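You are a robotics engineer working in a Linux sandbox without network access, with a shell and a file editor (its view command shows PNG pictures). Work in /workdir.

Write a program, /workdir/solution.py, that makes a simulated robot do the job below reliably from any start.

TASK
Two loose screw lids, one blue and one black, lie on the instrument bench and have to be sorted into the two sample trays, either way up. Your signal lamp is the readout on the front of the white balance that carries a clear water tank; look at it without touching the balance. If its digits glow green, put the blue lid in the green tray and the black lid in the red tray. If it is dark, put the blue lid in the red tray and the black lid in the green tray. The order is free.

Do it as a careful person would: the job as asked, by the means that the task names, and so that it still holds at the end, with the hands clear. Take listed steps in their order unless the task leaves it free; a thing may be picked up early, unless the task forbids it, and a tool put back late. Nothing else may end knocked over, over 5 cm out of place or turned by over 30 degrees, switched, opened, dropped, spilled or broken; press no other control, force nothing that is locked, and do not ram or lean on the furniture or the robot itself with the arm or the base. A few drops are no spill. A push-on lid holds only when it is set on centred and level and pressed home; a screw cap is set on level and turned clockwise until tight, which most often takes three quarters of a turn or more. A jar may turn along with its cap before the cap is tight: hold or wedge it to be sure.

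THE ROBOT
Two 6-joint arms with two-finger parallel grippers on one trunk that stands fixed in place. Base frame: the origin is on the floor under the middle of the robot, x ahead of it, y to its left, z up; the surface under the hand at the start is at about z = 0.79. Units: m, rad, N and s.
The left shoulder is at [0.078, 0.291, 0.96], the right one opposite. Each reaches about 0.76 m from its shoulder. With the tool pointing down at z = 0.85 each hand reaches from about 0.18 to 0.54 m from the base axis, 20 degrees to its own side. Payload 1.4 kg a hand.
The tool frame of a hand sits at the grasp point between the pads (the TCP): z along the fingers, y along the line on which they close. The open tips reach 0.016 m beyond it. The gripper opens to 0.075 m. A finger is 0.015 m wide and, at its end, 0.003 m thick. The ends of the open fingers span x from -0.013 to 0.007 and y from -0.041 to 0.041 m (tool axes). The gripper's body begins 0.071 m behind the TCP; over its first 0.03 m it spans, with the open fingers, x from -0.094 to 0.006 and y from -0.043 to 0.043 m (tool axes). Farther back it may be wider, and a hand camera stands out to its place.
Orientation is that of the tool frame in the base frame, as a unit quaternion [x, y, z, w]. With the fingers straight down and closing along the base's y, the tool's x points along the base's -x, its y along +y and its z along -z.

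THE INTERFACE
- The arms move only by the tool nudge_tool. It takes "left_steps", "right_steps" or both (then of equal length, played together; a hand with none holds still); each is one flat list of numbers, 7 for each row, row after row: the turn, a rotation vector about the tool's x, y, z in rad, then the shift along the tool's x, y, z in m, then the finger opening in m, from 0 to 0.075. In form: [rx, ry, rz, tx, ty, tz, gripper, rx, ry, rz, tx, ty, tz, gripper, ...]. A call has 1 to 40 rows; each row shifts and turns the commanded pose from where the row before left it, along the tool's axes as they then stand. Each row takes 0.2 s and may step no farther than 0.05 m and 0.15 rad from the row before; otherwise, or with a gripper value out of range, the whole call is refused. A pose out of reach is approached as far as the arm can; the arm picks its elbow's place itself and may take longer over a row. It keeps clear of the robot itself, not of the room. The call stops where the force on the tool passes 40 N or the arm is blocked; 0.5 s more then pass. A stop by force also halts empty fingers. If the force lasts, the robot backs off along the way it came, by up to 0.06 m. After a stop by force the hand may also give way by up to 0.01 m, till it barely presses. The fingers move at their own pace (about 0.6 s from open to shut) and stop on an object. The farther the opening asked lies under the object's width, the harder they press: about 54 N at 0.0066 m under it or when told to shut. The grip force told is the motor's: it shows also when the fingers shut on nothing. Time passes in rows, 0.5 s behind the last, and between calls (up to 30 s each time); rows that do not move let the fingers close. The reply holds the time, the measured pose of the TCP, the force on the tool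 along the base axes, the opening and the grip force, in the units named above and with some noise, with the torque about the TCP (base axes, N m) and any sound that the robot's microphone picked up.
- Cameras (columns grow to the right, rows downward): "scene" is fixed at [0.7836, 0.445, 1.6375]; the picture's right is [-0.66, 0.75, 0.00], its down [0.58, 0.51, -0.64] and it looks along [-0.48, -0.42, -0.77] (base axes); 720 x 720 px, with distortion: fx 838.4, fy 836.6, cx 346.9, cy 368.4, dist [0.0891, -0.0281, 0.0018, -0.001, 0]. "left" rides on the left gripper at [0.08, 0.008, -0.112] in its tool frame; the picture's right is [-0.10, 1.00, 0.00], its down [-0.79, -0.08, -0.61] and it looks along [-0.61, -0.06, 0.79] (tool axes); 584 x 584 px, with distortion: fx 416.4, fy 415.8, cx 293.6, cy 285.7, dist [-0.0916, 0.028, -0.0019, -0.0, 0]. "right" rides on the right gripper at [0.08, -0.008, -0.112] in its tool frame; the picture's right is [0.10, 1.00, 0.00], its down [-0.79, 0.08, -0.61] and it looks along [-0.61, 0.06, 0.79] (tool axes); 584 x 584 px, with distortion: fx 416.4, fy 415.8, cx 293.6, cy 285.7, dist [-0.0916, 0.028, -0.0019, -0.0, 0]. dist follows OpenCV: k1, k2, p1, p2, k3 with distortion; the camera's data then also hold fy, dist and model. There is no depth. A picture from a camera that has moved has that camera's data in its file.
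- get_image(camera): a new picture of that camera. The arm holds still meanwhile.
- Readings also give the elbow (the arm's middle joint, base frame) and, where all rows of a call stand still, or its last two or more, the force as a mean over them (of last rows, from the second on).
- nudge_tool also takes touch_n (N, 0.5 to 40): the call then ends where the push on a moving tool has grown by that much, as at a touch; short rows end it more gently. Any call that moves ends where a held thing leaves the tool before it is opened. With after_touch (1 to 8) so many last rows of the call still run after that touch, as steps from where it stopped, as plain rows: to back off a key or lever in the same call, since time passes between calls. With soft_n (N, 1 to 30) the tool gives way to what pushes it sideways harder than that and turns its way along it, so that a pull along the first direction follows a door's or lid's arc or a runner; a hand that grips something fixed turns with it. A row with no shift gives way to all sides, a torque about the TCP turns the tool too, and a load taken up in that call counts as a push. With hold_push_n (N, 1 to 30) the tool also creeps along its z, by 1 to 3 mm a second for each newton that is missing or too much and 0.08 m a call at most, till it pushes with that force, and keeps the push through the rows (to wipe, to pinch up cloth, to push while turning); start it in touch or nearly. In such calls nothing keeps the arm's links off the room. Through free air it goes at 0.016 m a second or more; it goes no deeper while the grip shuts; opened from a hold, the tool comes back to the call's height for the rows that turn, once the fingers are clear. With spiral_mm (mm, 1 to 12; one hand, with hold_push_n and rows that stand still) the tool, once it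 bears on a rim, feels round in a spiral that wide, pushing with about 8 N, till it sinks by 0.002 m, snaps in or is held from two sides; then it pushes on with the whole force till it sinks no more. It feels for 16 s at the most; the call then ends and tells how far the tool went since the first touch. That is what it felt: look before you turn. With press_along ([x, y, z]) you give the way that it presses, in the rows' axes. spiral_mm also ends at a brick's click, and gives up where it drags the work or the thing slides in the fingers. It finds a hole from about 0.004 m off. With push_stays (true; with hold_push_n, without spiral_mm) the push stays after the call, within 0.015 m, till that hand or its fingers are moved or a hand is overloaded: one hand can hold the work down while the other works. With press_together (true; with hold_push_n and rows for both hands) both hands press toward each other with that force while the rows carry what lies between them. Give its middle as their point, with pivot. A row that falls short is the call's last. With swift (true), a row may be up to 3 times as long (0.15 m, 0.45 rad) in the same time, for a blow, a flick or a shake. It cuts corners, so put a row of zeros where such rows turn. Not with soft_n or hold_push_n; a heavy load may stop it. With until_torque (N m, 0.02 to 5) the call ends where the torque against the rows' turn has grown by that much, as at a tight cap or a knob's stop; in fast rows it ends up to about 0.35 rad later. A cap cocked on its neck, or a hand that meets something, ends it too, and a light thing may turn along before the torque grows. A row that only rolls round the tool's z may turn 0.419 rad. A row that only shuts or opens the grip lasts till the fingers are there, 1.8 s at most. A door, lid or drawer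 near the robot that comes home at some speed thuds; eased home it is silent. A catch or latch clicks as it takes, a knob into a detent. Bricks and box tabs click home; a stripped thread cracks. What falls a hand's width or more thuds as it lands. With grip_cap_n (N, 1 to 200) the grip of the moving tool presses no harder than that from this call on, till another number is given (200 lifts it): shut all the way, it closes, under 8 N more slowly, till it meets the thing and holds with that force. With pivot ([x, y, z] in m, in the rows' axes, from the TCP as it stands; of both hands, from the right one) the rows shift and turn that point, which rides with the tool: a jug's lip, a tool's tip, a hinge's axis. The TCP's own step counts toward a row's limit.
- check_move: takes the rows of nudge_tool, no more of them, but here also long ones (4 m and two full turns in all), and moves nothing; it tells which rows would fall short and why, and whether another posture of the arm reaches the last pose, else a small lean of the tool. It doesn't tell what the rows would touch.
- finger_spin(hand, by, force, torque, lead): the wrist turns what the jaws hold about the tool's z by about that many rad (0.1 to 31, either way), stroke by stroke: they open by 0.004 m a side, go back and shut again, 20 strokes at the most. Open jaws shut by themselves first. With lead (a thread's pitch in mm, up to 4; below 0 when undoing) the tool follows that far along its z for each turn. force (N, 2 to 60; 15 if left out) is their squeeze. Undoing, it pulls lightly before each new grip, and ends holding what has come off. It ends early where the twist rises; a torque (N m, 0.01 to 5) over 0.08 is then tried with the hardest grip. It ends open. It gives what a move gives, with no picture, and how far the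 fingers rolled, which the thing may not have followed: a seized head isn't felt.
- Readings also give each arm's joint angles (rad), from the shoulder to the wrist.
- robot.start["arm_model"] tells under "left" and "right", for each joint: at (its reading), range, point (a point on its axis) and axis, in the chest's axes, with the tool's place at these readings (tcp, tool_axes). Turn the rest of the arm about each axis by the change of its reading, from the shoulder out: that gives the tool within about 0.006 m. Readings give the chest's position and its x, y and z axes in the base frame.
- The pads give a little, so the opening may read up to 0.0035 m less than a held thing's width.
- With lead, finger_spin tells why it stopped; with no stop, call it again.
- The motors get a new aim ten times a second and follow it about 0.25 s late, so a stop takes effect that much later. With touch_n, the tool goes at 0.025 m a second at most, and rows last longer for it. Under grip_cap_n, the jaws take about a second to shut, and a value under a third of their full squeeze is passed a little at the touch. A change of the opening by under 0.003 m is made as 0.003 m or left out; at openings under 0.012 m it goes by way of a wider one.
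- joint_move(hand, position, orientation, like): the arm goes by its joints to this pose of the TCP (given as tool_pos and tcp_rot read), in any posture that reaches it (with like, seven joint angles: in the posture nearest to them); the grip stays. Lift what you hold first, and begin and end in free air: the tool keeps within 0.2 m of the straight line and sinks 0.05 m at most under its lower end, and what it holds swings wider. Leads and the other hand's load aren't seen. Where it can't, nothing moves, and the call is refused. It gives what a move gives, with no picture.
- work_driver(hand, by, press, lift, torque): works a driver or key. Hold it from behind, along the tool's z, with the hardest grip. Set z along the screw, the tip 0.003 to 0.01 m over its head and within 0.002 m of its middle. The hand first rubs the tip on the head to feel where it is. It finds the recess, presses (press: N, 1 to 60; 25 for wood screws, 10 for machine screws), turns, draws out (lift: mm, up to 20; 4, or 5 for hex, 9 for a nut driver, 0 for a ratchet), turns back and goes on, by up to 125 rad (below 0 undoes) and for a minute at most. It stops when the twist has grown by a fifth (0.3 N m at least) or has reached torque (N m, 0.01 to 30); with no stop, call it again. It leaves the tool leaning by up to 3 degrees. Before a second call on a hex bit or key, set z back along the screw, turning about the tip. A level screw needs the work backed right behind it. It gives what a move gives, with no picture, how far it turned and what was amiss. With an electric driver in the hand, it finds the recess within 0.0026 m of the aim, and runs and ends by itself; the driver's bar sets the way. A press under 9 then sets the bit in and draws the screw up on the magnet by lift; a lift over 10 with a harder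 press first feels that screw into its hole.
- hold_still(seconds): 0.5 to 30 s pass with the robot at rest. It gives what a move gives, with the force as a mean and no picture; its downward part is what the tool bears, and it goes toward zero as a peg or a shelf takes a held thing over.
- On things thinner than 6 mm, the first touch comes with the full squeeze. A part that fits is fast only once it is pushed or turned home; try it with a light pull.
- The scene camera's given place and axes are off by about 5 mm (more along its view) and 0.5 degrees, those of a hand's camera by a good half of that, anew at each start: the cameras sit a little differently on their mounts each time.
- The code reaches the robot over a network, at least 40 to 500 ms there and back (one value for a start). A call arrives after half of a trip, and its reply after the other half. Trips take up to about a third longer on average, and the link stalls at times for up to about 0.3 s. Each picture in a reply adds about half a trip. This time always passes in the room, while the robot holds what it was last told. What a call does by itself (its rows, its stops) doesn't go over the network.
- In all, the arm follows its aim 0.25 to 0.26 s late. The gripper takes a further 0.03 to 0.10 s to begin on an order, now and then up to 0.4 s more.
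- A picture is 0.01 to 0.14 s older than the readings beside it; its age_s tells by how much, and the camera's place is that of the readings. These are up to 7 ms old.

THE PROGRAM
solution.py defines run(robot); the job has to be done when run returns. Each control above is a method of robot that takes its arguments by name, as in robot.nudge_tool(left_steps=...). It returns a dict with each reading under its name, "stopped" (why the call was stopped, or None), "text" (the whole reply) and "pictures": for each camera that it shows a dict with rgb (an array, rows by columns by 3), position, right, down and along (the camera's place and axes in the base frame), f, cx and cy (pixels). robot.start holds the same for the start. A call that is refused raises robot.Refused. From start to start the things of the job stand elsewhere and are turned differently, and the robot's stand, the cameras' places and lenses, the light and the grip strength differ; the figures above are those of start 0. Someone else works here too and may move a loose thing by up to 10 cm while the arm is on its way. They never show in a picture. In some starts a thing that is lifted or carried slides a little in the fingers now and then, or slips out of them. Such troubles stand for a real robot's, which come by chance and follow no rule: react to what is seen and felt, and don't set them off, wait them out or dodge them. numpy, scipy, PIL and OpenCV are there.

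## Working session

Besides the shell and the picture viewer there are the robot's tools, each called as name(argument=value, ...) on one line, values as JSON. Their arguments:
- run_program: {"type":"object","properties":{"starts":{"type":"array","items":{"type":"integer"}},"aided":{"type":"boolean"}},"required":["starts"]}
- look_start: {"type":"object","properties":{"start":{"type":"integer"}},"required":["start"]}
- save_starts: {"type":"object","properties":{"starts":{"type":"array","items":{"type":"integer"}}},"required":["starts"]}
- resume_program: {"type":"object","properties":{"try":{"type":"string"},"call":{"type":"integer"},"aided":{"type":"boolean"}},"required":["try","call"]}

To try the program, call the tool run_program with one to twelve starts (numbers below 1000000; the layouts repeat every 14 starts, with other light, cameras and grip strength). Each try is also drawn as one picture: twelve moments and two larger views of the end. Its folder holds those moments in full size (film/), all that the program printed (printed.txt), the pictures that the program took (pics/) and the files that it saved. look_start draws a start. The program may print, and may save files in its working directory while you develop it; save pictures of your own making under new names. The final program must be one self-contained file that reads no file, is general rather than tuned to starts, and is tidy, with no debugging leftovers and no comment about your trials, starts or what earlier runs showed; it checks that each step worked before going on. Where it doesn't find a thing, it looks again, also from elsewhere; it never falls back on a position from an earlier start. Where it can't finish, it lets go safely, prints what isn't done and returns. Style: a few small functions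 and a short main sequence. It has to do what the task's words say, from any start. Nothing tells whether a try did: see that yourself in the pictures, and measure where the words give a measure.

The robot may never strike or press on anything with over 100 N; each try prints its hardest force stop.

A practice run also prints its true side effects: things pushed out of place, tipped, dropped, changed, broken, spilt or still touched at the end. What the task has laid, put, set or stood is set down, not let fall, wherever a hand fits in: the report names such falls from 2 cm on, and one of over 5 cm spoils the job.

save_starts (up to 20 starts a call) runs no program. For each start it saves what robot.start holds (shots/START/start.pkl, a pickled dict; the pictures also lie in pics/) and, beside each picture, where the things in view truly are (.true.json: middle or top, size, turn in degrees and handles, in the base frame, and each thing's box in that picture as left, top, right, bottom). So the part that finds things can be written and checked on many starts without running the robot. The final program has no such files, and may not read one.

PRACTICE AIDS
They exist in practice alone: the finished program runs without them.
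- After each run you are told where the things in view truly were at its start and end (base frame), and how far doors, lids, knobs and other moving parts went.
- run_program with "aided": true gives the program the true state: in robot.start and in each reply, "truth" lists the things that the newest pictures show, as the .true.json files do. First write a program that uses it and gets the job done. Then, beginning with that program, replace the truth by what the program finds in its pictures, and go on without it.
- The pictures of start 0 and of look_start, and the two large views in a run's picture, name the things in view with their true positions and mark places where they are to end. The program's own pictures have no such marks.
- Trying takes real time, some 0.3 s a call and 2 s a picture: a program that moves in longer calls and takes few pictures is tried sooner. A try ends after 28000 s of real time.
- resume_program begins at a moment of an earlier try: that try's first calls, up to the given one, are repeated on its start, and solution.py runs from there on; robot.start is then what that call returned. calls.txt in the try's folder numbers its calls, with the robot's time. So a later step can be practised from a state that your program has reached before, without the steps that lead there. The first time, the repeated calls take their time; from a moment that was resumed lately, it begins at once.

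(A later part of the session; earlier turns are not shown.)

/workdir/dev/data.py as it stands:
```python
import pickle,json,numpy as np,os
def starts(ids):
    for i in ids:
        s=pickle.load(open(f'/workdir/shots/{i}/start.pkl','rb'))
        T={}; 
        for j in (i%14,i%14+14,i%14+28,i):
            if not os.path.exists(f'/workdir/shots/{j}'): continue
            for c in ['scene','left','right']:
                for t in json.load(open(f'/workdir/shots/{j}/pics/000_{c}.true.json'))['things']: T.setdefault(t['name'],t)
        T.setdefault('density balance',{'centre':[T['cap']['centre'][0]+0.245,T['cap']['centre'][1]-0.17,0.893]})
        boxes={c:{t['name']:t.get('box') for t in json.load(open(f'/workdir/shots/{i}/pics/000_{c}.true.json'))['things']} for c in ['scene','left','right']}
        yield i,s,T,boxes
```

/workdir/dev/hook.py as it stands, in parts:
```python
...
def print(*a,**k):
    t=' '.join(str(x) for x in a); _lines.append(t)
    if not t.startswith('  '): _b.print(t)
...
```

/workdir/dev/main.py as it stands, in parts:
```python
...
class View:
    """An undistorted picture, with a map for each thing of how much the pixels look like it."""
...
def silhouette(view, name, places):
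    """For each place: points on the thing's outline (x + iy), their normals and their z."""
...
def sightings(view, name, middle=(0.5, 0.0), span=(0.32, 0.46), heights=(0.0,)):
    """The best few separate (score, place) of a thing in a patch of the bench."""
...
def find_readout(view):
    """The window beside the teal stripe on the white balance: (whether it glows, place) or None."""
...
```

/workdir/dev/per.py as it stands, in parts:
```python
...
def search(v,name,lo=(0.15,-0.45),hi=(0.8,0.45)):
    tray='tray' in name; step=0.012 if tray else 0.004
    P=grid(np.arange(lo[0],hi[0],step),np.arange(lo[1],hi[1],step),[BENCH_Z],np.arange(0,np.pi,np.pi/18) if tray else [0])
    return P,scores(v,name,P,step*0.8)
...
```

run_program(starts=[20,14,22,23,24,26,27], aided=true)

```text
start 20: the program ran to its end; ended at 176 s after 123 calls; force stops 0; side effects: none; picture: runs/011_start20/film.png
truly, at the start (base frame, m): cap middle [0.45, -0.07, 0.803], turned -90.0 degrees; tray pass top [0.663, -0.012, 0.794], turned 128.0 degrees; lid middle [0.44, 0.06, 0.798], turned -90.0 degrees; tray hold top [0.467, 0.277, 0.794], turned -116.0 degrees; sample tray middle [0.467, 0.277, 0.807], turned -116.0 degrees; density balance enter button middle [0.586, -0.318, 0.839], slid to -0.0 (shut 0.0, open 0.003); density balance zero button middle [0.586, -0.288, 0.839], slid to -0.0 (shut 0.0, open 0.003); density balance power button middle [0.586, -0.262, 0.839], slid to -0.0 (shut 0.0, open 0.003); sixth instrument bench drawer middle [0.471, -0.265, 0.619], slid to 0.0 (shut 0.0, open 0.36)
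truly, at the end (base frame, m): cap middle [0.475, 0.284, 0.807], turned -49.0 degrees; lid middle [0.656, 0.005, 0.802], turned -84.0 degrees; tray hold top [0.467, 0.277, 0.794], turned -116.0 degrees; sample tray middle [0.467, 0.277, 0.807], turned -116.0 degrees; density balance enter button middle [0.586, -0.318, 0.839], slid to -0.0 (shut 0.0, open 0.003); density balance zero button middle [0.586, -0.288, 0.839], slid to -0.0 (shut 0.0, open 0.003); density balance power button middle [0.586, -0.262, 0.839], slid to -0.0 (shut 0.0, open 0.003); hard rubber durometer lever middle [0.636, 0.48, 1.097], turned to 0.5 degrees (shut 0.0, open 70.0); hard rubber durometer power button middle [0.6, 0.482, 0.837], slid to -0.0 (shut 0.0, open 0.003); cleaner bottle middle [0.655, 0.358, 0.874], turned -88.0 degrees; hard rubber durometer head middle [0.615, 0.54, 1.13], slid to 0.0003 (shut 0.0, open 0.036); sixth instrument bench drawer middle [0.471, -0.265, 0.619], slid to 0.0 (shut 0.0, open 0.36)
truly, parts that move: density balance enter button slides from 0 (shut) to 3 (open) mm: -0 at the start, -0 to -0 on the way, -0 at the end; density balance zero button slides from 0 (shut) to 3 (open) mm: -0 at the start, -0 to -0 on the way, -0 at the end; density balance power button slides from 0 (shut) to 3 (open) mm: -0 at the start, -0 to -0 on the way, -0 at the end; sixth instrument bench drawer slides from 0 (shut) to 360 (open) mm: 0 at the start, 0 to 0 on the way, 0 at the end; hard rubber durometer lever turns from 0 (shut) to 70 (open) degrees: 0.5 at the start, 0.5 to 0.5 on the way, 0.5 at the end; hard rubber durometer head slides from 0 (shut) to 36 (open) mm: 0.3 at the start, 0.3 to 0.3 on the way, 0.3 at the end; fifth instrument bench drawer slides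 from 0 (shut) to 360 (open) mm: 0 at the start, 0 to 0 on the way, 0 at the end; hard rubber durometer zero button slides from 0 (shut) to 3 (open) mm: -0 at the start, -0 to -0 on the way, -0 at the end
The readout is dark.
Trying again: the black lid is not where it was seen
The blue lid is in the red tray.
The black lid is in the green tray.

start 14: the program ran to its end; ended at 94 s after 72 calls; force stops 0; side effects: none; picture: runs/011_start14/film.png
truly, at the start (base frame, m): cap middle [0.4, -0.07, 0.803], turned -90.0 degrees; tray pass top [0.599, 0.042, 0.794], turned -71.0 degrees; lid middle [0.39, 0.06, 0.798], turned -90.0 degrees; tray hold top [0.403, 0.312, 0.794], turned 82.0 degrees; sample tray middle [0.403, 0.312, 0.807], turned 82.0 degrees; cleaner bottle middle [0.578, 0.258, 0.874], turned 26.0 degrees; density balance enter button middle [0.536, -0.318, 0.839], slid to -0.0 (shut 0.0, open 0.003); density balance zero button middle [0.536, -0.288, 0.839], slid to -0.0 (shut 0.0, open 0.003); density balance power button middle [0.536, -0.262, 0.839], slid to -0.0 (shut 0.0, open 0.003); sample tray middle [0.599, 0.042, 0.807], turned -71.0 degrees; hard rubber durometer power button middle [0.55, 0.482, 0.837], slid to -0.0 (shut 0.0, open 0.003); fifth instrument bench drawer middle [0.421, 0.145, 0.619], slid to 0.0 (shut 0.0, open 0.36); hard rubber durometer lever middle [0.586, 0.48, 1.097], turned to 0.5 degrees (shut 0.0, open 70.0); gauge block middle [0.68, 0.29, 0.795], turned -90.0 degrees; hard rubber durometer head middle [0.565, 0.54, 1.13], slid to 0.0003 (shut 0.0, open 0.036); water tank middle [0.66, -0.24, 0.897], turned -90.0 degrees
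truly, at the end (base frame, m): cap middle [0.411, 0.319, 0.807], turned -43.0 degrees; tray pass top [0.6, 0.034, 0.794], turned -71.0 degrees; lid middle [0.608, 0.037, 0.802], turned -61.0 degrees; tray hold top [0.403, 0.312, 0.794], turned 82.0 degrees; sample tray middle [0.403, 0.312, 0.807], turned 82.0 degrees; density balance enter button middle [0.536, -0.318, 0.839], slid to -0.0 (shut 0.0, open 0.003); density balance zero button middle [0.536, -0.288, 0.839], slid to -0.0 (shut 0.0, open 0.003); density balance power button middle [0.536, -0.262, 0.839], slid to -0.0 (shut 0.0, open 0.003); cleaner bottle middle [0.578, 0.258, 0.874], turned 26.0 degrees; hard rubber durometer lever middle [0.586, 0.48, 1.097], turned to 0.5 degrees (shut 0.0, open 70.0); hard rubber durometer power button middle [0.55, 0.482, 0.837], slid to -0.0 (shut 0.0, open 0.003); hard rubber durometer head middle [0.565, 0.54, 1.13], slid to 0.0003 (shut 0.0, open 0.036); water tank middle [0.66, -0.24, 0.897], turned -90.0 degrees; sixth instrument bench drawer middle [0.421, -0.265, 0.619], slid to 0.0 (shut 0.0, open 0.36); density balance middle [0.645, -0.24, 0.893], turned -90.0 degrees; hard rubber durometer middle [0.6, 0.54, 0.955], turned -90.0 degrees
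truly, parts that move: density balance enter button slides from 0 (shut) to 3 (open) mm: -0 at the start, -0 to -0 on the way, -0 at the end; density balance zero button slides from 0 (shut) to 3 (open) mm: -0 at the start, -0 to -0 on the way, -0 at the end; density balance power button slides from 0 (shut) to 3 (open) mm: -0 at the start, -0 to -0 on the way, -0 at the end; hard rubber durometer power button slides from 0 (shut) to 3 (open) mm: -0 at the start, -0 to -0 on the way, -0 at the end; fifth instrument bench drawer slides from 0 (shut) to 360 (open) mm: 0 at the start, 0 to 0 on the way, 0 at the end; hard rubber durometer lever turns from 0 (shut) to 70 (open) degrees: 0.5 at the start, 0.5 to 0.5 on the way, 0.5 at the end; hard rubber durometer head slides from 0 (shut) to 36 (open) mm: 0.3 at the start, 0.3 to 0.3 on the way, 0.3 at the end; sixth instrument bench drawer slides from 0 (shut) to 360 (open) mm: 0 at the start, 0 to 0 on the way, 0 at the end
The readout is dark.
The blue lid is in the red tray.
The black lid is in the green tray.

start 22: the program ran to its end; ended at 97 s after 79 calls; force stops 0; side effects: none; picture: runs/011_start22/film.png
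truly, at the start (base frame, m): cap middle [0.4, -0.12, 0.803], turned -90.0 degrees; tray pass top [0.663, -0.03, 0.794], turned 156.0 degrees; lid middle [0.39, 0.01, 0.798], turned -90.0 degrees; tray hold top [0.41, 0.182, 0.794], turned 94.0 degrees; sample tray middle [0.41, 0.182, 0.807], turned 94.0 degrees; cleaner bottle middle [0.577, 0.236, 0.874], turned 46.0 degrees; density balance power button middle [0.536, -0.312, 0.839], slid to -0.0 (shut 0.0, open 0.003); density balance zero button middle [0.536, -0.338, 0.839], slid to -0.0 (shut 0.0, open 0.003); density balance enter button middle [0.536, -0.368, 0.839], slid to -0.0 (shut 0.0, open 0.003); fifth instrument bench drawer middle [0.421, 0.095, 0.619], slid to 0.0 (shut 0.0, open 0.36); water tank middle [0.66, -0.29, 0.897], turned -90.0 degrees; sample tray middle [0.663, -0.03, 0.807], turned 156.0 degrees; density balance middle [0.645, -0.29, 0.893], turned -90.0 degrees; sixth instrument bench drawer middle [0.421, -0.315, 0.619], slid to 0.0 (shut 0.0, open 0.36); hard rubber durometer lever middle [0.586, 0.43, 1.097], turned to 0.5 degrees (shut 0.0, open 70.0); gauge block middle [0.68, 0.24, 0.795], turned -90.0 degrees
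truly, at the end (base frame, m): cap middle [0.417, 0.188, 0.807], turned -43.0 degrees; tray pass top [0.664, -0.03, 0.794], turned 156.0 degrees; lid middle [0.657, -0.015, 0.802], turned -108.0 degrees; tray hold top [0.416, 0.187, 0.794], turned 94.0 degrees; sample tray middle [0.416, 0.187, 0.807], turned 94.0 degrees; density balance power button middle [0.536, -0.312, 0.839], slid to -0.0 (shut 0.0, open 0.003); density balance zero button middle [0.536, -0.338, 0.839], slid to -0.0 (shut 0.0, open 0.003); density balance enter button middle [0.536, -0.368, 0.839], slid to -0.0 (shut 0.0, open 0.003); hard rubber durometer lever middle [0.586, 0.43, 1.097], turned to 0.5 degrees (shut 0.0, open 70.0); cleaner bottle middle [0.577, 0.236, 0.874], turned 46.0 degrees; hard rubber durometer power button middle [0.55, 0.432, 0.837], slid to -0.0 (shut 0.0, open 0.003); hard rubber durometer head middle [0.565, 0.49, 1.13], slid to 0.0003 (shut 0.0, open 0.036); water tank middle [0.66, -0.29, 0.897], turned -90.0 degrees; hard rubber durometer middle [0.6, 0.49, 0.955], turned -90.0 degrees; density balance middle [0.645, -0.29, 0.893], turned -90.0 degrees; sixth instrument bench drawer middle [0.421, -0.315, 0.619], slid to 0.0 (shut 0.0, open 0.36)
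truly, parts that move: density balance power button slides from 0 (shut) to 3 (open) mm: -0 at the start, -0 to -0 on the way, -0 at the end; density balance zero button slides from 0 (shut) to 3 (open) mm: -0 at the start, -0 to -0 on the way, -0 at the end; density balance enter button slides from 0 (shut) to 3 (open) mm: -0 at the start, -0 to -0 on the way, -0 at the end; fifth instrument bench drawer slides from 0 (shut) to 360 (open) mm: 0 at the start, 0 to 0 on the way, 0 at the end; sixth instrument bench drawer slides from 0 (shut) to 360 (open) mm: 0 at the start, 0 to 0 on the way, 0 at the end; hard rubber durometer lever turns from 0 (shut) to 70 (open) degrees: 0.5 at the start, 0.5 to 0.5 on the way, 0.5 at the end; hard rubber durometer power button slides from 0 (shut) to 3 (open) mm: -0 at the start, -0 to -0 on the way, -0 at the end; hard rubber durometer head slides from 0 (shut) to 36 (open) mm: 0.3 at the start, 0.3 to 0.3 on the way, 0.3 at the end
The readout is dark.
The blue lid is in the red tray.
The black lid is in the green tray.

start 23: the program ran to its end; ended at 131 s after 80 calls; force stops 0; side effects: none; picture: runs/011_start23/film.png
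truly, at the start (base frame, m): cap middle [0.4, -0.17, 0.803], turned -90.0 degrees; tray pass top [0.636, -0.078, 0.794], turned -12.0 degrees; lid middle [0.39, -0.04, 0.798], turned -90.0 degrees; tray hold top [0.373, 0.102, 0.794], turned 69.0 degrees; sample tray middle [0.373, 0.102, 0.807], turned 69.0 degrees; density balance enter button middle [0.536, -0.418, 0.839], slid to -0.0 (shut 0.0, open 0.003); density balance zero button middle [0.536, -0.388, 0.839], slid to -0.0 (shut 0.0, open 0.003); density balance power button middle [0.536, -0.362, 0.839], slid to -0.0 (shut 0.0, open 0.003); cleaner bottle middle [0.589, 0.183, 0.874], turned 29.0 degrees; fifth instrument bench drawer middle [0.421, 0.045, 0.619], slid to 0.0 (shut 0.0, open 0.36); sixth instrument bench drawer middle [0.421, -0.365, 0.619], slid to 0.0 (shut 0.0, open 0.36); sample tray middle [0.636, -0.078, 0.807], turned -12.0 degrees
truly, at the end (base frame, m): cap middle [0.374, 0.088, 0.807], turned -73.0 degrees; tray pass top [0.639, -0.073, 0.794], turned -12.0 degrees; lid middle [0.647, -0.046, 0.802], turned -131.0 degrees; tray hold top [0.375, 0.101, 0.794], turned 70.0 degrees; density balance power button middle [0.536, -0.362, 0.839], slid to -0.0 (shut 0.0, open 0.003); sample tray middle [0.375, 0.101, 0.807], turned 70.0 degrees; density balance zero button middle [0.536, -0.388, 0.839], slid to -0.0 (shut 0.0, open 0.003); hard rubber durometer lever middle [0.586, 0.38, 1.097], turned to 0.5 degrees (shut 0.0, open 70.0); density balance enter button middle [0.536, -0.418, 0.839], slid to -0.0 (shut 0.0, open 0.003); hard rubber durometer power button middle [0.55, 0.382, 0.837], slid to -0.0 (shut 0.0, open 0.003); hard rubber durometer head middle [0.565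, 0.44, 1.13], slid to 0.0003 (shut 0.0, open 0.036); cleaner bottle middle [0.589, 0.183, 0.874], turned 29.0 degrees; hard rubber durometer middle [0.6, 0.44, 0.955], turned -90.0 degrees; water tank middle [0.66, -0.34, 0.897], turned -90.0 degrees; density balance middle [0.645, -0.34, 0.893], turned -90.0 degrees; sixth instrument bench drawer middle [0.421, -0.365, 0.619], slid to 0.0 (shut 0.0, open 0.36)
truly, parts that move: density balance enter button slides from 0 (shut) to 3 (open) mm: -0 at the start, -0 to -0 on the way, -0 at the end; density balance zero button slides from 0 (shut) to 3 (open) mm: -0 at the start, -0 to -0 on the way, -0 at the end; density balance power button slides from 0 (shut) to 3 (open) mm: -0 at the start, -0 to -0 on the way, -0 at the end; fifth instrument bench drawer slides from 0 (shut) to 360 (open) mm: 0 at the start, 0 to 0 on the way, 0 at the end; sixth instrument bench drawer slides from 0 (shut) to 360 (open) mm: 0 at the start, 0 to 0 on the way, 0 at the end; hard rubber durometer lever turns from 0 (shut) to 70 (open) degrees: 0.5 at the start, 0.5 to 0.5 on the way, 0.5 at the end; hard rubber durometer power button slides from 0 (shut) to 3 (open) mm: -0 at the start, -0 to -0 on the way, -0 at the end; hard rubber durometer head slides from 0 (shut) to 36 (open) mm: 0.3 at the start, 0.3 to 0.3 on the way, 0.3 at the end
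The readout is dark.
The blue lid is in the red tray.
The black lid is in the green tray.

start 24: the program ran to its end; ended at 110 s after 86 calls; force stops 0; side effects: none; picture: runs/011_start24/film.png
truly, at the start (base frame, m): cap middle [0.4, -0.17, 0.803], turned -90.0 degrees; tray pass top [0.585, -0.085, 0.794], turned -115.0 degrees; lid middle [0.39, -0.04, 0.798], turned -90.0 degrees; tray hold top [0.37, 0.152, 0.794], turned 43.0 degrees; sample tray middle [0.37, 0.152, 0.807], turned 43.0 degrees; sample tray middle [0.585, -0.085, 0.807], turned -115.0 degrees; density balance power button middle [0.536, -0.362, 0.839], slid to -0.0 (shut 0.0, open 0.003); density balance zero button middle [0.536, -0.388, 0.839], slid to -0.0 (shut 0.0, open 0.003); density balance enter button middle [0.536, -0.418, 0.839], slid to -0.0 (shut 0.0, open 0.003); water tank middle [0.66, -0.34, 0.897], turned -90.0 degrees; fifth instrument bench drawer middle [0.421, 0.045, 0.619], slid to 0.0 (shut 0.0, open 0.36); density balance middle [0.645, -0.34, 0.893], turned -90.0 degrees; sixth instrument bench drawer middle [0.421, -0.365, 0.619], slid to 0.0 (shut 0.0, open 0.36)
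truly, at the end (base frame, m): cap middle [0.371, 0.147, 0.807], turned -67.0 degrees; tray pass top [0.585, -0.085, 0.794], turned -115.0 degrees; lid middle [0.596, -0.095, 0.802], turned -108.0 degrees; tray hold top [0.374, 0.149, 0.794], turned 43.0 degrees; sample tray middle [0.374, 0.149, 0.807], turned 43.0 degrees; density balance power button middle [0.536, -0.362, 0.839], slid to -0.0 (shut 0.0, open 0.003); hard rubber durometer lever middle [0.586, 0.38, 1.097], turned to 0.5 degrees (shut 0.0, open 70.0); density balance zero button middle [0.536, -0.388, 0.839], slid to -0.0 (shut 0.0, open 0.003); hard rubber durometer head middle [0.565, 0.44, 1.13], slid to 0.0003 (shut 0.0, open 0.036); density balance enter button middle [0.536, -0.418, 0.839], slid to -0.0 (shut 0.0, open 0.003); hard rubber durometer power button middle [0.55, 0.382, 0.837], slid to -0.0 (shut 0.0, open 0.003); hard rubber durometer middle [0.6, 0.44, 0.955], turned -90.0 degrees; water tank middle [0.66, -0.34, 0.897], turned -90.0 degrees; sixth instrument bench drawer middle [0.421, -0.365, 0.619], slid to 0.0 (shut 0.0, open 0.36); density balance middle [0.645, -0.34, 0.893], turned -90.0 degrees; sample tray middle [0.585, -0.085, 0.807], turned -115.0 degrees
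truly, parts that move: density balance power button slides from 0 (shut) to 3 (open) mm: -0 at the start, -0 to -0 on the way, -0 at the end; density balance zero button slides from 0 (shut) to 3 (open) mm: -0 at the start, -0 to -0 on the way, -0 at the end; density balance enter button slides from 0 (shut) to 3 (open) mm: -0 at the start, -0 to -0 on the way, -0 at the end; fifth instrument bench drawer slides from 0 (shut) to 360 (open) mm: 0 at the start, 0 to 0 on the way, 0 at the end; sixth instrument bench drawer slides from 0 (shut) to 360 (open) mm: 0 at the start, 0 to 0 on the way, 0 at the end; hard rubber durometer power button slides from 0 (shut) to 3 (open) mm: -0 at the start, -0 to -0 on the way, -0 at the end; hard rubber durometer lever turns from 0 (shut) to 70 (open) degrees: 0.5 at the start, 0.5 to 0.5 on the way, 0.5 at the end; hard rubber durometer head slides from 0 (shut) to 36 (open) mm: 0.3 at the start, 0.3 to 0.3 on the way, 0.3 at the end
The readout is dark.
The blue lid is in the red tray.
The black lid is in the green tray.

start 26: the program ran to its end; ended at 106 s after 80 calls; force stops 0; side effects: none; picture: runs/011_start26/film.png
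truly, at the start (base frame, m): cap middle [0.35, -0.12, 0.803], turned -90.0 degrees; tray pass top [0.57, 0.003, 0.794], turned 169.0 degrees; lid middle [0.34, 0.01, 0.798], turned -90.0 degrees; tray hold top [0.409, 0.216, 0.794], turned -38.0 degrees; sample tray middle [0.409, 0.216, 0.807], turned -38.0 degrees; density balance power button middle [0.486, -0.312, 0.839], slid to -0.0 (shut 0.0, open 0.003); density balance zero button middle [0.486, -0.338, 0.839], slid to -0.0 (shut 0.0, open 0.003); density balance enter button middle [0.486, -0.368, 0.839], slid to -0.0 (shut 0.0, open 0.003); sample tray middle [0.57, 0.003, 0.807], turned 169.0 degrees; water tank middle [0.61, -0.29, 0.897], turned -90.0 degrees; density balance middle [0.595, -0.29, 0.893], turned -90.0 degrees; sixth instrument bench drawer middle [0.371, -0.315, 0.619], slid to 0.0 (shut 0.0, open 0.36); fifth instrument bench drawer middle [0.371, 0.095, 0.619], slid to 0.0 (shut 0.0, open 0.36); hard rubber durometer lever middle [0.536, 0.43, 1.097], turned to 0.5 degrees (shut 0.0, open 70.0); hard rubber durometer power button middle [0.5, 0.432, 0.837], slid to -0.0 (shut 0.0, open 0.003); cleaner bottle middle [0.605, 0.334, 0.874], turned -114.0 degrees
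truly, at the end (base frame, m): cap middle [0.407, 0.209, 0.807], turned -46.0 degrees; tray pass top [0.571, 0.002, 0.794], turned 169.0 degrees; lid middle [0.574, 0.001, 0.802], turned -91.0 degrees; tray hold top [0.41, 0.212, 0.794], turned -38.0 degrees; sample tray middle [0.41, 0.212, 0.807], turned -38.0 degrees; density balance power button middle [0.486, -0.312, 0.839], slid to -0.0 (shut 0.0, open 0.003); density balance zero button middle [0.486, -0.338, 0.839], slid to -0.0 (shut 0.0, open 0.003); density balance enter button middle [0.486, -0.368, 0.839], slid to -0.0 (shut 0.0, open 0.003); hard rubber durometer lever middle [0.536, 0.43, 1.097], turned to 0.5 degrees (shut 0.0, open 70.0); hard rubber durometer power button middle [0.5, 0.432, 0.837], slid to -0.0 (shut 0.0, open 0.003); hard rubber durometer head middle [0.515, 0.49, 1.13], slid to 0.0003 (shut 0.0, open 0.036); water tank middle [0.61, -0.29, 0.897], turned -90.0 degrees; cleaner bottle middle [0.605, 0.334, 0.874], turned -114.0 degrees; hard rubber durometer middle [0.55, 0.49, 0.955], turned -90.0 degrees; density balance middle [0.595, -0.29, 0.893], turned -90.0 degrees; gauge block middle [0.63, 0.24, 0.795], turned -90.0 degrees
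truly, parts that move: density balance power button slides from 0 (shut) to 3 (open) mm: -0 at the start, -0 to -0 on the way, -0 at the end; density balance zero button slides from 0 (shut) to 3 (open) mm: -0 at the start, -0 to -0 on the way, -0 at the end; density balance enter button slides from 0 (shut) to 3 (open) mm: -0 at the start, -0 to -0 on the way, -0 at the end; sixth instrument bench drawer slides from 0 (shut) to 360 (open) mm: 0 at the start, 0 to 0 on the way, 0 at the end; fifth instrument bench drawer slides from 0 (shut) to 360 (open) mm: 0 at the start, 0 to 0 on the way, 0 at the end; hard rubber durometer lever turns from 0 (shut) to 70 (open) degrees: 0.5 at the start, 0.5 to 0.5 on the way, 0.5 at the end; hard rubber durometer power button slides from 0 (shut) to 3 (open) mm: -0 at the start, -0 to -0 on the way, -0 at the end; hard rubber durometer head slides from 0 (shut) to 36 (open) mm: 0.3 at the start, 0.3 to 0.3 on the way, 0.3 at the end
The readout is dark.
The blue lid is in the red tray.
The black lid is in the green tray.

start 27: the program ran to its end; ended at 105 s after 72 calls; force stops 0; side effects: none; picture: runs/011_start27/film.png
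truly, at the start (base frame, m): cap middle [0.45, -0.12, 0.803], turned -90.0 degrees; tray pass top [0.667, -0.035, 0.794], turned 174.0 degrees; lid middle [0.44, 0.01, 0.798], turned -90.0 degrees; tray hold top [0.394, 0.159, 0.794], turned 56.0 degrees; sample tray middle [0.394, 0.159, 0.807], turned 56.0 degrees; density balance power button middle [0.586, -0.312, 0.839], slid to -0.0 (shut 0.0, open 0.003); density balance zero button middle [0.586, -0.338, 0.839], slid to -0.0 (shut 0.0, open 0.003); density balance enter button middle [0.586, -0.368, 0.839], slid to -0.0 (shut 0.0, open 0.003); cleaner bottle middle [0.583, 0.328, 0.874], turned -9.0 degrees; sixth instrument bench drawer middle [0.471, -0.315, 0.619], slid to 0.0 (shut 0.0, open 0.36); sample tray middle [0.667, -0.035, 0.807], turned 174.0 degrees; water tank middle [0.71, -0.29, 0.897], turned -90.0 degrees; fifth instrument bench drawer middle [0.471, 0.095, 0.619], slid to 0.0 (shut 0.0, open 0.36)
truly, at the end (base frame, m): cap middle [0.398, 0.154, 0.807], turned -68.0 degrees; tray pass top [0.669, -0.034, 0.794], turned 174.0 degrees; lid middle [0.667, -0.029, 0.802], turned -151.0 degrees; tray hold top [0.398, 0.157, 0.794], turned 56.0 degrees; sample tray middle [0.398, 0.157, 0.807], turned 56.0 degrees; cleaner bottle middle [0.583, 0.328, 0.874], turned -9.0 degrees; density balance power button middle [0.586, -0.312, 0.839], slid to -0.0 (shut 0.0, open 0.003); density balance zero button middle [0.586, -0.338, 0.839], slid to -0.0 (shut 0.0, open 0.003); density balance enter button middle [0.586, -0.368, 0.839], slid to -0.0 (shut 0.0, open 0.003); hard rubber durometer power button middle [0.6, 0.432, 0.837], slid to -0.0 (shut 0.0, open 0.003); hard rubber durometer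 head middle [0.615, 0.49, 1.13], slid to 0.0003 (shut 0.0, open 0.036); sixth instrument bench drawer middle [0.471, -0.315, 0.619], slid to 0.0 (shut 0.0, open 0.36); hard rubber durometer middle [0.65, 0.49, 0.955], turned -90.0 degrees; water tank middle [0.71, -0.29, 0.897], turned -90.0 degrees
truly, parts that move: density balance power button slides from 0 (shut) to 3 (open) mm: -0 at the start, -0 to -0 on the way, -0 at the end; density balance zero button slides from 0 (shut) to 3 (open) mm: -0 at the start, -0 to -0 on the way, -0 at the end; density balance enter button slides from 0 (shut) to 3 (open) mm: -0 at the start, -0 to -0 on the way, -0 at the end; sixth instrument bench drawer slides from 0 (shut) to 360 (open) mm: 0 at the start, 0 to 0 on the way, 0 at the end; fifth instrument bench drawer slides from 0 (shut) to 360 (open) mm: 0 at the start, 0 to 0 on the way, 0 at the end; hard rubber durometer power button slides from 0 (shut) to 3 (open) mm: -0 at the start, -0 to -0 on the way, -0 at the end; hard rubber durometer head slides from 0 (shut) to 36 (open) mm: 0.3 at the start, 0.3 to 0.3 on the way, 0.3 at the end; hard rubber durometer zero button slides from 0 (shut) to 3 (open) mm: -0 at the start, -0 to -0 on the way, -0 at the end
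The readout is dark.
The blue lid is in the red tray.
The black lid is in the green tray.
```

```bash
cd /workdir && grep -E "note|look .* black|Trying|lower|in tray|plan" runs/011_start20/log.txt | sed -E 's/(blue lid|red tray|bottle) \[[^]]*\] err mm \[[^]]*\];? ?//g' | cut -c1-150 | tail -52; python dev/clear.py runs/010_* runs/011_*
```

```text
  lower -> 6.9 mm xy err [-1. -0.]
  plan left 1 cost 0.48 [0.4043 0.284  0.83  ] yaw 30 lean 25
  look left black lid None [0.4136 0.0923 0.79   0.    ] err mm [-26  32   0] rel [   9. -192. -123.]
  plan left 77 cost 0.08 [0.4762 0.2847 0.7823] yaw 0 lean 25
  lower -> 9.3 mm xy err [3. 0.]
  plan left 1 cost 0.58 [0.3975 0.2914 0.83  ] yaw 30 lean 30
  plan right 1 cost 0.00 [0.3443 0.1113 0.83  ] yaw 0 lean 25
  in tray blue lid True edge -53 dz -2
  note black lid [0.413 0.091] err mm [-27  31   0]; green tray [ 0.673 -0.008] err mm [10  4  0]; 
  plan left 77 cost 7.22 [0.6602 0.0079 0.794 ] yaw 0 lean 45
  plan left 1 cost 0.00 [0.4131 0.0915 0.79  ] yaw 0 lean 35
  plan right 77 cost 7.24 [0.6524 0.0017 0.794 ] yaw 0 lean 45
  plan right 1 cost 0.00 [0.4131 0.0915 0.79  ] yaw 0 lean 35
  plan left 1 cost 0.00 [0.4131 0.0915 0.79  ] yaw 0 lean 35
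  look left black lid 50 [0.4521 0.0596 0.7747 0.    ] err mm [ 12   0 -15] rel [  39.  -34. -102.]
  plan left 1 cost 0.00 [0.4521 0.0596 0.7747] yaw 0 lean 35
  look left black lid 2 [0.4507 0.0588 0.7781 0.    ] err mm [ 11  -1 -12] rel [ -0.  -2. -80.]
  look left black lid 3 [0.452  0.0563 0.7775 0.    ] err mm [ 12  -4 -13] rel [  2.  -2. -55.]
  lower -> 8.2 mm xy err [1. 1.]
  look left black lid 7 [0.4576 0.0522 0.7763 0.    ] err mm [ 18  -8 -14] rel [  4.  -5. -22.]
  plan left 1 cost 0.00 [0.5068 0.0755 0.83  ] yaw 0 lean 25
  plan left 77 cost 11.86 [0.6611 0.0043 0.7789] yaw 0 lean 45
  lower -> 16.0 mm xy err [ 4. -2.]
  plan left 1 cost 0.00 [0.5054 0.0729 0.83  ] yaw 0 lean 25
  plan left 77 cost 12.01 [0.6611 0.0012 0.7778] yaw 0 lean 45
  lower -> 17.1 mm xy err [ 4. -1.]
  plan left 1 cost 0.00 [0.5045 0.0711 0.83  ] yaw 0 lean 25
  plan left 77 cost 11.91 [0.6622 0.0018 0.778 ] yaw 0 lean 45
  lower -> 16.7 mm xy err [ 5. -2.]
  plan left 1 cost 0.00 [0.5049 0.0719 0.83  ] yaw 0 lean 25
  plan right 1 cost 2.20 [ 0.5134 -0.0891  0.83  ] yaw -60 lean 25
  look left black lid 24 [0.6626 0.0068 0.778  0.    ] err mm [  7   2 -16] rel [ 157.  -65. -136.]
  in tray black lid True edge -59 dz 5
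  note black lid [ 0.444 -0.366] err mm [-212 -371   -4]; green tray [ 0.675 -0.009] err mm [9 4 0]; 
  note black lid [ 0.451 -0.367] err mm [-205 -372   -4]; green tray [ 0.675 -0.009] err mm [9 4 0]; 
  plan left 77 cost 7.30 [0.6627 0.0067 0.794 ] yaw 0 lean 45
  plan left 1 cost inf [ 0.4513 -0.3669  0.79  ] yaw -90 lean 0
  plan right 77 cost 7.17 [0.6547 0.0006 0.794 ] yaw 0 lean 45
  plan right 1 cost 0.23 [ 0.4513 -0.3669  0.79  ] yaw 15 lean 35
  plan right 1 cost 0.23 [ 0.4513 -0.3669  0.79  ] yaw 15 lean 35
  look right black lid None [ 0.4513 -0.3669  0.79    0.    ] err mm [-205 -372   -4] rel [  1.  -3. -84.]
  plan right 1 cost 0.00 [ 0.3823 -0.3551  0.83  ] yaw 0 lean 25
  look right black lid None [ 0.4513 -0.3669  0.79    0.    ] err mm [-205 -372   -4] rel [  68.  -12. -124.]
Trying again: the black lid is not where it was seen
  note green tray [ 0.675 -0.009] err mm [9 4 0]; 
  note green tray [ 0.675 -0.009] err mm [9 4 0]; 
  note black lid [0.668 0.008] err mm [12  3 -4]; green tray [ 0.676 -0.008] err mm [10  5  0]; 
  plan left 1 cost 0.00 [0.5071 0.0762 0.83  ] yaw 0 lean 25
  plan right 1 cost 2.02 [ 0.5119 -0.086   0.83  ] yaw -60 lean 25
  look left black lid 21 [0.6618 0.0067 0.7777 0.    ] err mm [  6   2 -16] rel [ 153.  -72. -137.]
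  in tray black lid True edge -63 dz 5
  note green tray [ 0.675 -0.009] err mm [9 4 0]; 
runs/010_start14 balance/hand 70(#88r) tank/hand 62(#88r) bottle/hand 69(#27l)
runs/010_start16 balance/hand 77(#83r) tank/hand 64(#83r)
runs/010_start17 balance/hand 63(#22l)
runs/010_start19 balance/hand 67(#88r) tank/hand 64(#88r) bottle/hand 48(#35l)
runs/010_start20 balance/hand 6(#96r) tank/hand -15(#96r)
runs/010_start21 balance/hand 47(#76r) tank/hand 40(#78r) tank/fore 77(#76r)
runs/010_start39 balance/hand 71(#21l) bottle/hand 41(#34l)
runs/011_start14 balance/hand 71(#22l) bottle/hand 67(#27l)
runs/011_start20 
runs/011_start22 balance/hand 76(#76r) tank/hand 64(#76r) bottle/hand 64(#39l)
runs/011_start23 
runs/011_start24 balance/hand 77(#74r) tank/hand 80(#74r)
runs/011_start26 balance/hand 61(#23l) tank/hand 71(#76r)
runs/011_start27 balance/hand 74(#67r)
```

```bash
cd /workdir && cat dev/clear.py; grep -B8 -A3 "#96 " runs/010_start20/log.txt | cut -c1-150; grep readout runs/010_start20/log.txt | head -3
python - <<'E'
import re,glob,numpy as np
G=[];D=[]
for f in sorted(glob.glob('/workdir/runs/0*/log.txt')):
    L=open(f).read().split('\n'); plan=None; lastg=None
    for l in L:
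        m=re.match(r'\s*plan (\w+) (\d+) cost \S+ \[([^\]]+)\] yaw (\S+) lean (\S+)',l)
        if m: plan=(int(m.group(2)),np.array(m.group(3).split(),float),float(m.group(5))); z=plan[1][2]
        m=re.match(r'\s*look \w+ (blue|black) lid \d+ \[([^\]]+)\]',l)
        if m and plan and plan[0]==1: z=float(m.group(2).split()[2])
        m=re.match(r'\s*lower -> (\S+) mm',l)
        if m:
            s=float(m.group(1))
            if plan[0]==1: lastg=s+(z-.79)*1000; G.append((s,lastg))
            elif lastg is not None: D.append((s,s+(plan[1][2]-.794)*1000,s+(plan[1][2]-.794)*1000-lastg,plan[2]))
np.set_printoptions(suppress=True,precision=1)
print('grasp: vs vision, vs prior\n',np.percentile(G,[0,5,25,50,75,95,100],axis=0).T)
print('release: vs vision, vs prior, vs grasp contact\n',np.percentile(D,[0,5,25,50,75,95,100],axis=0).T,len(D))
E
```

```text
# least gaps between the hand model (along straight moves) and the true things at the start
import sys,re; sys.path.insert(0,'/workdir/dev')
from data import *; from main import *
for d in sys.argv[1:]:
    k=int(re.search(r'start(\d+)',d).group(1))%14
    _,s,T,B=next(starts([k])); L=pickle.load(open(d+'/moves.pkl','rb'))
    b=T['density balance']['centre']
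    O={'balance':np.array([b[0],b[1],.79,0]),'tank':np.array([b[0]+.043,b[1],.79,0])}
    if 'cleaner bottle' in T: O['bottle']=np.array([*T['cleaner bottle']['centre'][:2],.79,0])
    best={}
    for (n0,_,a),(n,h,o) in zip(L,L[1:]):
        p0,p1=np.array(a[h+'_tool_pos']),np.array(o[h+'_tool_pos']); R0,R1=Rotation.from_quat(a[h+'_tcp_rot']),Rotation.from_quat(o[h+'_tcp_rot'])
        sh=np.linspace(0,1,15)[:,None]; R=R0*Rotation.from_rotvec(sh*(R0.inv()*R1).as_rotvec()); P=p0+sh*(p1-p0)
        c,r=hand_balls(max(a[h+'_width'],o[h+'_width'])); C=P[:,None]+c@R.as_matrix().transpose(0,2,1)
        E=np.array(a[h+'_elbow'])+sh*(np.array(o[h+'_elbow'])-a[h+'_elbow']); W=P+R.apply(WRIST)
        F=W[:,None]+np.linspace(0,1,8)[None,:,None]*(E-W)[:,None]
        for nm,pl in O.items():
            for tag,CC,rr in(('hand',C,r),('fore',F,0.045)):
                g=(box_distance(beyond_edge(nm,pl,CC),CC[...,2]-.79-SHAPES[nm].height)-rr).min()
                if g<best.get((nm,tag),(9,))[0]: best[nm,tag]=(g,n,h)
    print(d,' '.join(f'{nm}/{tag} {g*1000:.0f}(#{n}{h[0]})' for (nm,tag),(g,n,h) in best.items() if g<0.08))
  plan left 77 cost 7.23 [0.6603 0.0078 0.794 ] yaw 0 lean 45
  plan left 1 cost inf [ 0.6589 -0.1031  0.79  ] yaw -90 lean 0
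  plan right 77 cost 7.22 [0.6524 0.0016 0.794 ] yaw 0 lean 45
  plan right 1 cost 21.67 [ 0.6589 -0.1031  0.79  ] yaw -30 lean 40
  #93 t=155.3 left rows=5 [0.2844, 0.3033, 1.0153] lean 25 w 0.0 g 33.8 F [-1.3, -0.7, -2.0]  
  plan right 1 cost 21.67 [ 0.6589 -0.1031  0.79  ] yaw -30 lean 40
  #94 t=157.6 right rows=8 [0.2836, -0.1055, 0.9446] lean 35 w 0.075 g 0.1 F [-1.3, -3.7, -1.6]  
  #95 t=160.8 right rows=13 [0.6571, -0.0974, 0.8899] lean 45 w 0.075 g 0.0 F [-10.1, -4.3, -1.4]  
  #96 t=161.9 right rows=1 [0.6488, -0.1019, 0.8681] lean 44 w 0.075 g 0.0 F [-12.3, -4.5, -1.1]  
  #97 t=162.8 right rows=1 [0.6511, -0.1014, 0.8733] lean 44 w 0.075 g 0.2 F [-0.5, -0.4, -1.5]  
  look right black lid None [ 0.6589 -0.1031  0.79    0.    ] err mm [ 219 -163    0] rel [  0.  -0. -80.]
Trying again: the black lid is not where it was seen
  readout None
  readout (True, array([ 0.5598, -0.2168,  0.79  ,  6.1247]))
  readout (True, array([ 0.5182, -0.1065,  0.79  ,  6.2046]))
grasp: vs vision, vs prior
 [[-4.3 -3.1 -0.8  1.   2.9 10.5 21.5]
 [-4.8 -4.3 -0.4  2.   4.7  9.8 12. ]]
release: vs vision, vs prior, vs grasp contact
 [[-11.9  -3.9   0.9   6.8  10.8  26.   26.6]
 [ -6.7  -3.1  -1.5   0.9   6.3  22.   22.6]
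 [ -5.3  -4.2  -1.8   0.6   4.   11.8  12.4]
 [ 10.   14.2  15.   25.   35.   45.   50. ]] 58
```

```bash
cd /workdir && cat > dev/why.py <<'E'
import sys,json,cv2,numpy as np; sys.path.insert(0,'/workdir/dev')
import main as M
d=sys.argv[1]; name=sys.argv[2]; tiles=[]
for n in sys.argv[3:]:
    j=json.load(open(f'{d}/pics/{n}.json')); j['rgb']=np.ascontiguousarray(cv2.imread(f'{d}/pics/{n}.png')[:,:,::-1]); cam=n.split('_')[1]
    v=M.View({'pictures':{cam:j}},cam); im=np.ascontiguousarray((np.clip((np.exp(v.log_rgb)-8)/255,0,1)**0.7*255).astype(np.uint8)[:,:,::-1])
    for s,p in M.sightings(v,name):
        print(n,round(s,2),np.round(p,3)); e,nn,z=M.silhouette(v,name,p[None]); q=(np.c_[e[0].real,e[0].imag,z[0]]-v.eye)@v.matrix.T
        for a in q[:,:2]/q[:,2:]: cv2.circle(im,tuple(int(x) for x in a),1,(0,255,255),-1)
    tiles.append(cv2.resize(im,(500,500),interpolation=cv2.INTER_AREA))
cv2.imwrite('dev/m1.png',np.hstack(tiles))
E
ls runs/011_start20/pics/*.png | xargs -n1 basename | tail -26 | tr '\n' ' '
```

```text
062_left.png 068_left.png 079_left.png 091_left.png 106_left.png 110_scene.png 111_right.png 112_left.png 113_scene.png 114_right.png 115_left.png 117_right.png 121_right.png 123_scene.png 124_right.png 125_left.png 128_scene.png 129_right.png 130_left.png 134_scene.png 135_right.png 136_left.png 140_left.png 142_scene.png 143_right.png 144_left.png 
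```

```bash
cd /workdir && python dev/why.py runs/011_start20 "black lid" 110_scene 111_right 112_left; cp dev/m1.png dev/m2.png
python - <<'E'
import sys,json,cv2,glob,re,numpy as np; sys.path.insert(0,'/workdir/dev')
import main as M
from data import starts
TT={i:T for i,s,T,B in starts(range(14))}
def view(d,n):
    j=json.load(open(f'{d}/pics/{n}.json')); j['rgb']=np.ascontiguousarray(cv2.imread(f'{d}/pics/{n}.png')[:,:,::-1]); cam=n.split('_')[1]
    return M.View({'pictures':{cam:j}},cam),j
import os
tiles=[]
for d in sorted(glob.glob('runs/0*_*'))[2:]:
    k=int(re.search(r'start(\d+)',d).group(1))%14; b=TT[k]['density balance']['centre']; t=np.array([b[0]-.112,b[1]+.04]); out=[]
    ns=['000_scene']+sorted(os.path.basename(f)[:-4] for f in glob.glob(d+'/pics/*.png'))[3:6]
    for n in ns:
        v,j=view(d,n); r=M.find_readout(v)
        out.append('      -      ' if r is None else '%4d %4d %3d'%(*(r[1][:2]-t)*1000,np.degrees(np.angle(np.exp(1j*r[1][3])))))
        if r is None and 'scene' in n:
            q=v.matrix@(np.array([*t,.838])-v.eye); q=q[:2]/q[2]; s=2
            im=cv2.warpAffine(j['rgb'][:,:,::-1].copy(),np.array([[s,0,110-s*q[0]],[0,s,110-s*q[1]]]),(220,220)); cv2.putText(im,d[5:]+' '+n[:3],(2,14),0,.5,(0,255,255),1); tiles.append(im)
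    print(d[5:].ljust(12),' | '.join(out))
while len(tiles)%6: tiles.append(tiles[0]*0)
cv2.imwrite('dev/m1.png',np.vstack([np.hstack(tiles[i:i+6]) for i in range(0,len(tiles),6)]))
E
```

```text
110_scene 0.65 [0.664 0.012 0.79  0.   ]
110_scene 0.5 [0.216 0.048 0.79  0.   ]
112_left 0.54 [ 0.54  -0.352  0.79   0.   ]
112_left 0.53 [ 0.444 -0.364  0.79   0.   ]
005_start11     4   -2   0 |    4   -2   0 |    4    2   1 |       -      
006_start0     -3  -16   0 |   -3  -17   0 |    1   13   4 |   21    5   3
006_start1      6   -3   0 |    6   -3   0 |   38   16  -3 |  -23   58   0
006_start2     -3   -2   0 |   -3   -2   0 |  -16    3   0 |  -10   27   1
006_start5         -       |       -       |   23    7   4 |       -      
007_start3      2   -6   0 |    1   -6   0 |       -       |  -24   40  -4
007_start4      4    3   0 |    4    3   0 |   11   -4   0 |   13   36   3
007_start6      7  -14   0 |    7  -14   0 |  -27  -13  -7 |       -      
007_start7      1   -4   0 |    1   -4   0 |   23    0  -3 |  -20   19  -4
007_start8      6  -11   0 |    6  -11   0 |   26   18   0 |       -      
008_start10     2  -10   0 |    2  -10   0 |       -       |   -2    4   2
008_start12    -3  -12   0 |   -3  -12   0 |  -19   -4   3 |       -      
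008_start13     5   -9   0 |    5  -10   0 |    9   -3  -3 |   -2    8   2
008_start7      1   -4   0 |    1   -4   0 |   23    0  -3 |  -20   19  -4
008_start9         -       |       -       |    3    2  -7 |       -      
009_start10     2  -10   0 |    2  -10   0 |       -       |   -4    5   3
009_start15     0    2   0 |    0    2   0 |   41   10  -3 |  -19   46   0
009_start18    14    1   0 |   14    1   0 |   13   -4   0 |   17   41   3
009_start25     9    4   0 |    9    4   0 |    0   -3   0 |       -      
009_start30     1    9   0 |    1    9   0 |   -7    7   0 |       -      
009_start35     4    1   0 |    4    1   0 |   19   -4  -4 |       -      
010_start14    -1   -2   0 |    0   -1   0 |    3   12   4 |    6   14   2
010_start16     0    0   0 |    0    0   0 |  -14    0   0 |  -12   25   1
010_start17        -       |    1   -8   0 |       -       |  -28   40  -4
010_start19    12   12   0 |   12   13   0 |   25   11   6 |       -      
010_start20    12    8   0 |       -       |  -23  -16  -9 |  -64   93  -4
010_start21     8  -10   0 |    9  -10   0 |   22    0  -4 |       -      
010_start39    14   -8   0 |   14   -8   0 |    6   11   0 |       -      
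011_start14    -1   -2   0 |    0   -1   0 |    3   12   4 |    6   14   2
011_start20    12    8   0 |       -       |  -23  -17  -9 |  -64   93  -4
011_start22    -1   -7   0 |   -1   -7   0 |   25    9   0 |  -39   67  -3
011_start23    -4    2   0 |   -4    2   0 |   13    2  -8 |       -      
011_start24     5    2   0 |    5    2   0 |       -       |       -      
011_start26        -       |       -       |  -15   -6   3 |       -      
011_start27     9    4   0 |    9    4   0 |    6  -11  -2 |   -6   10   2
```

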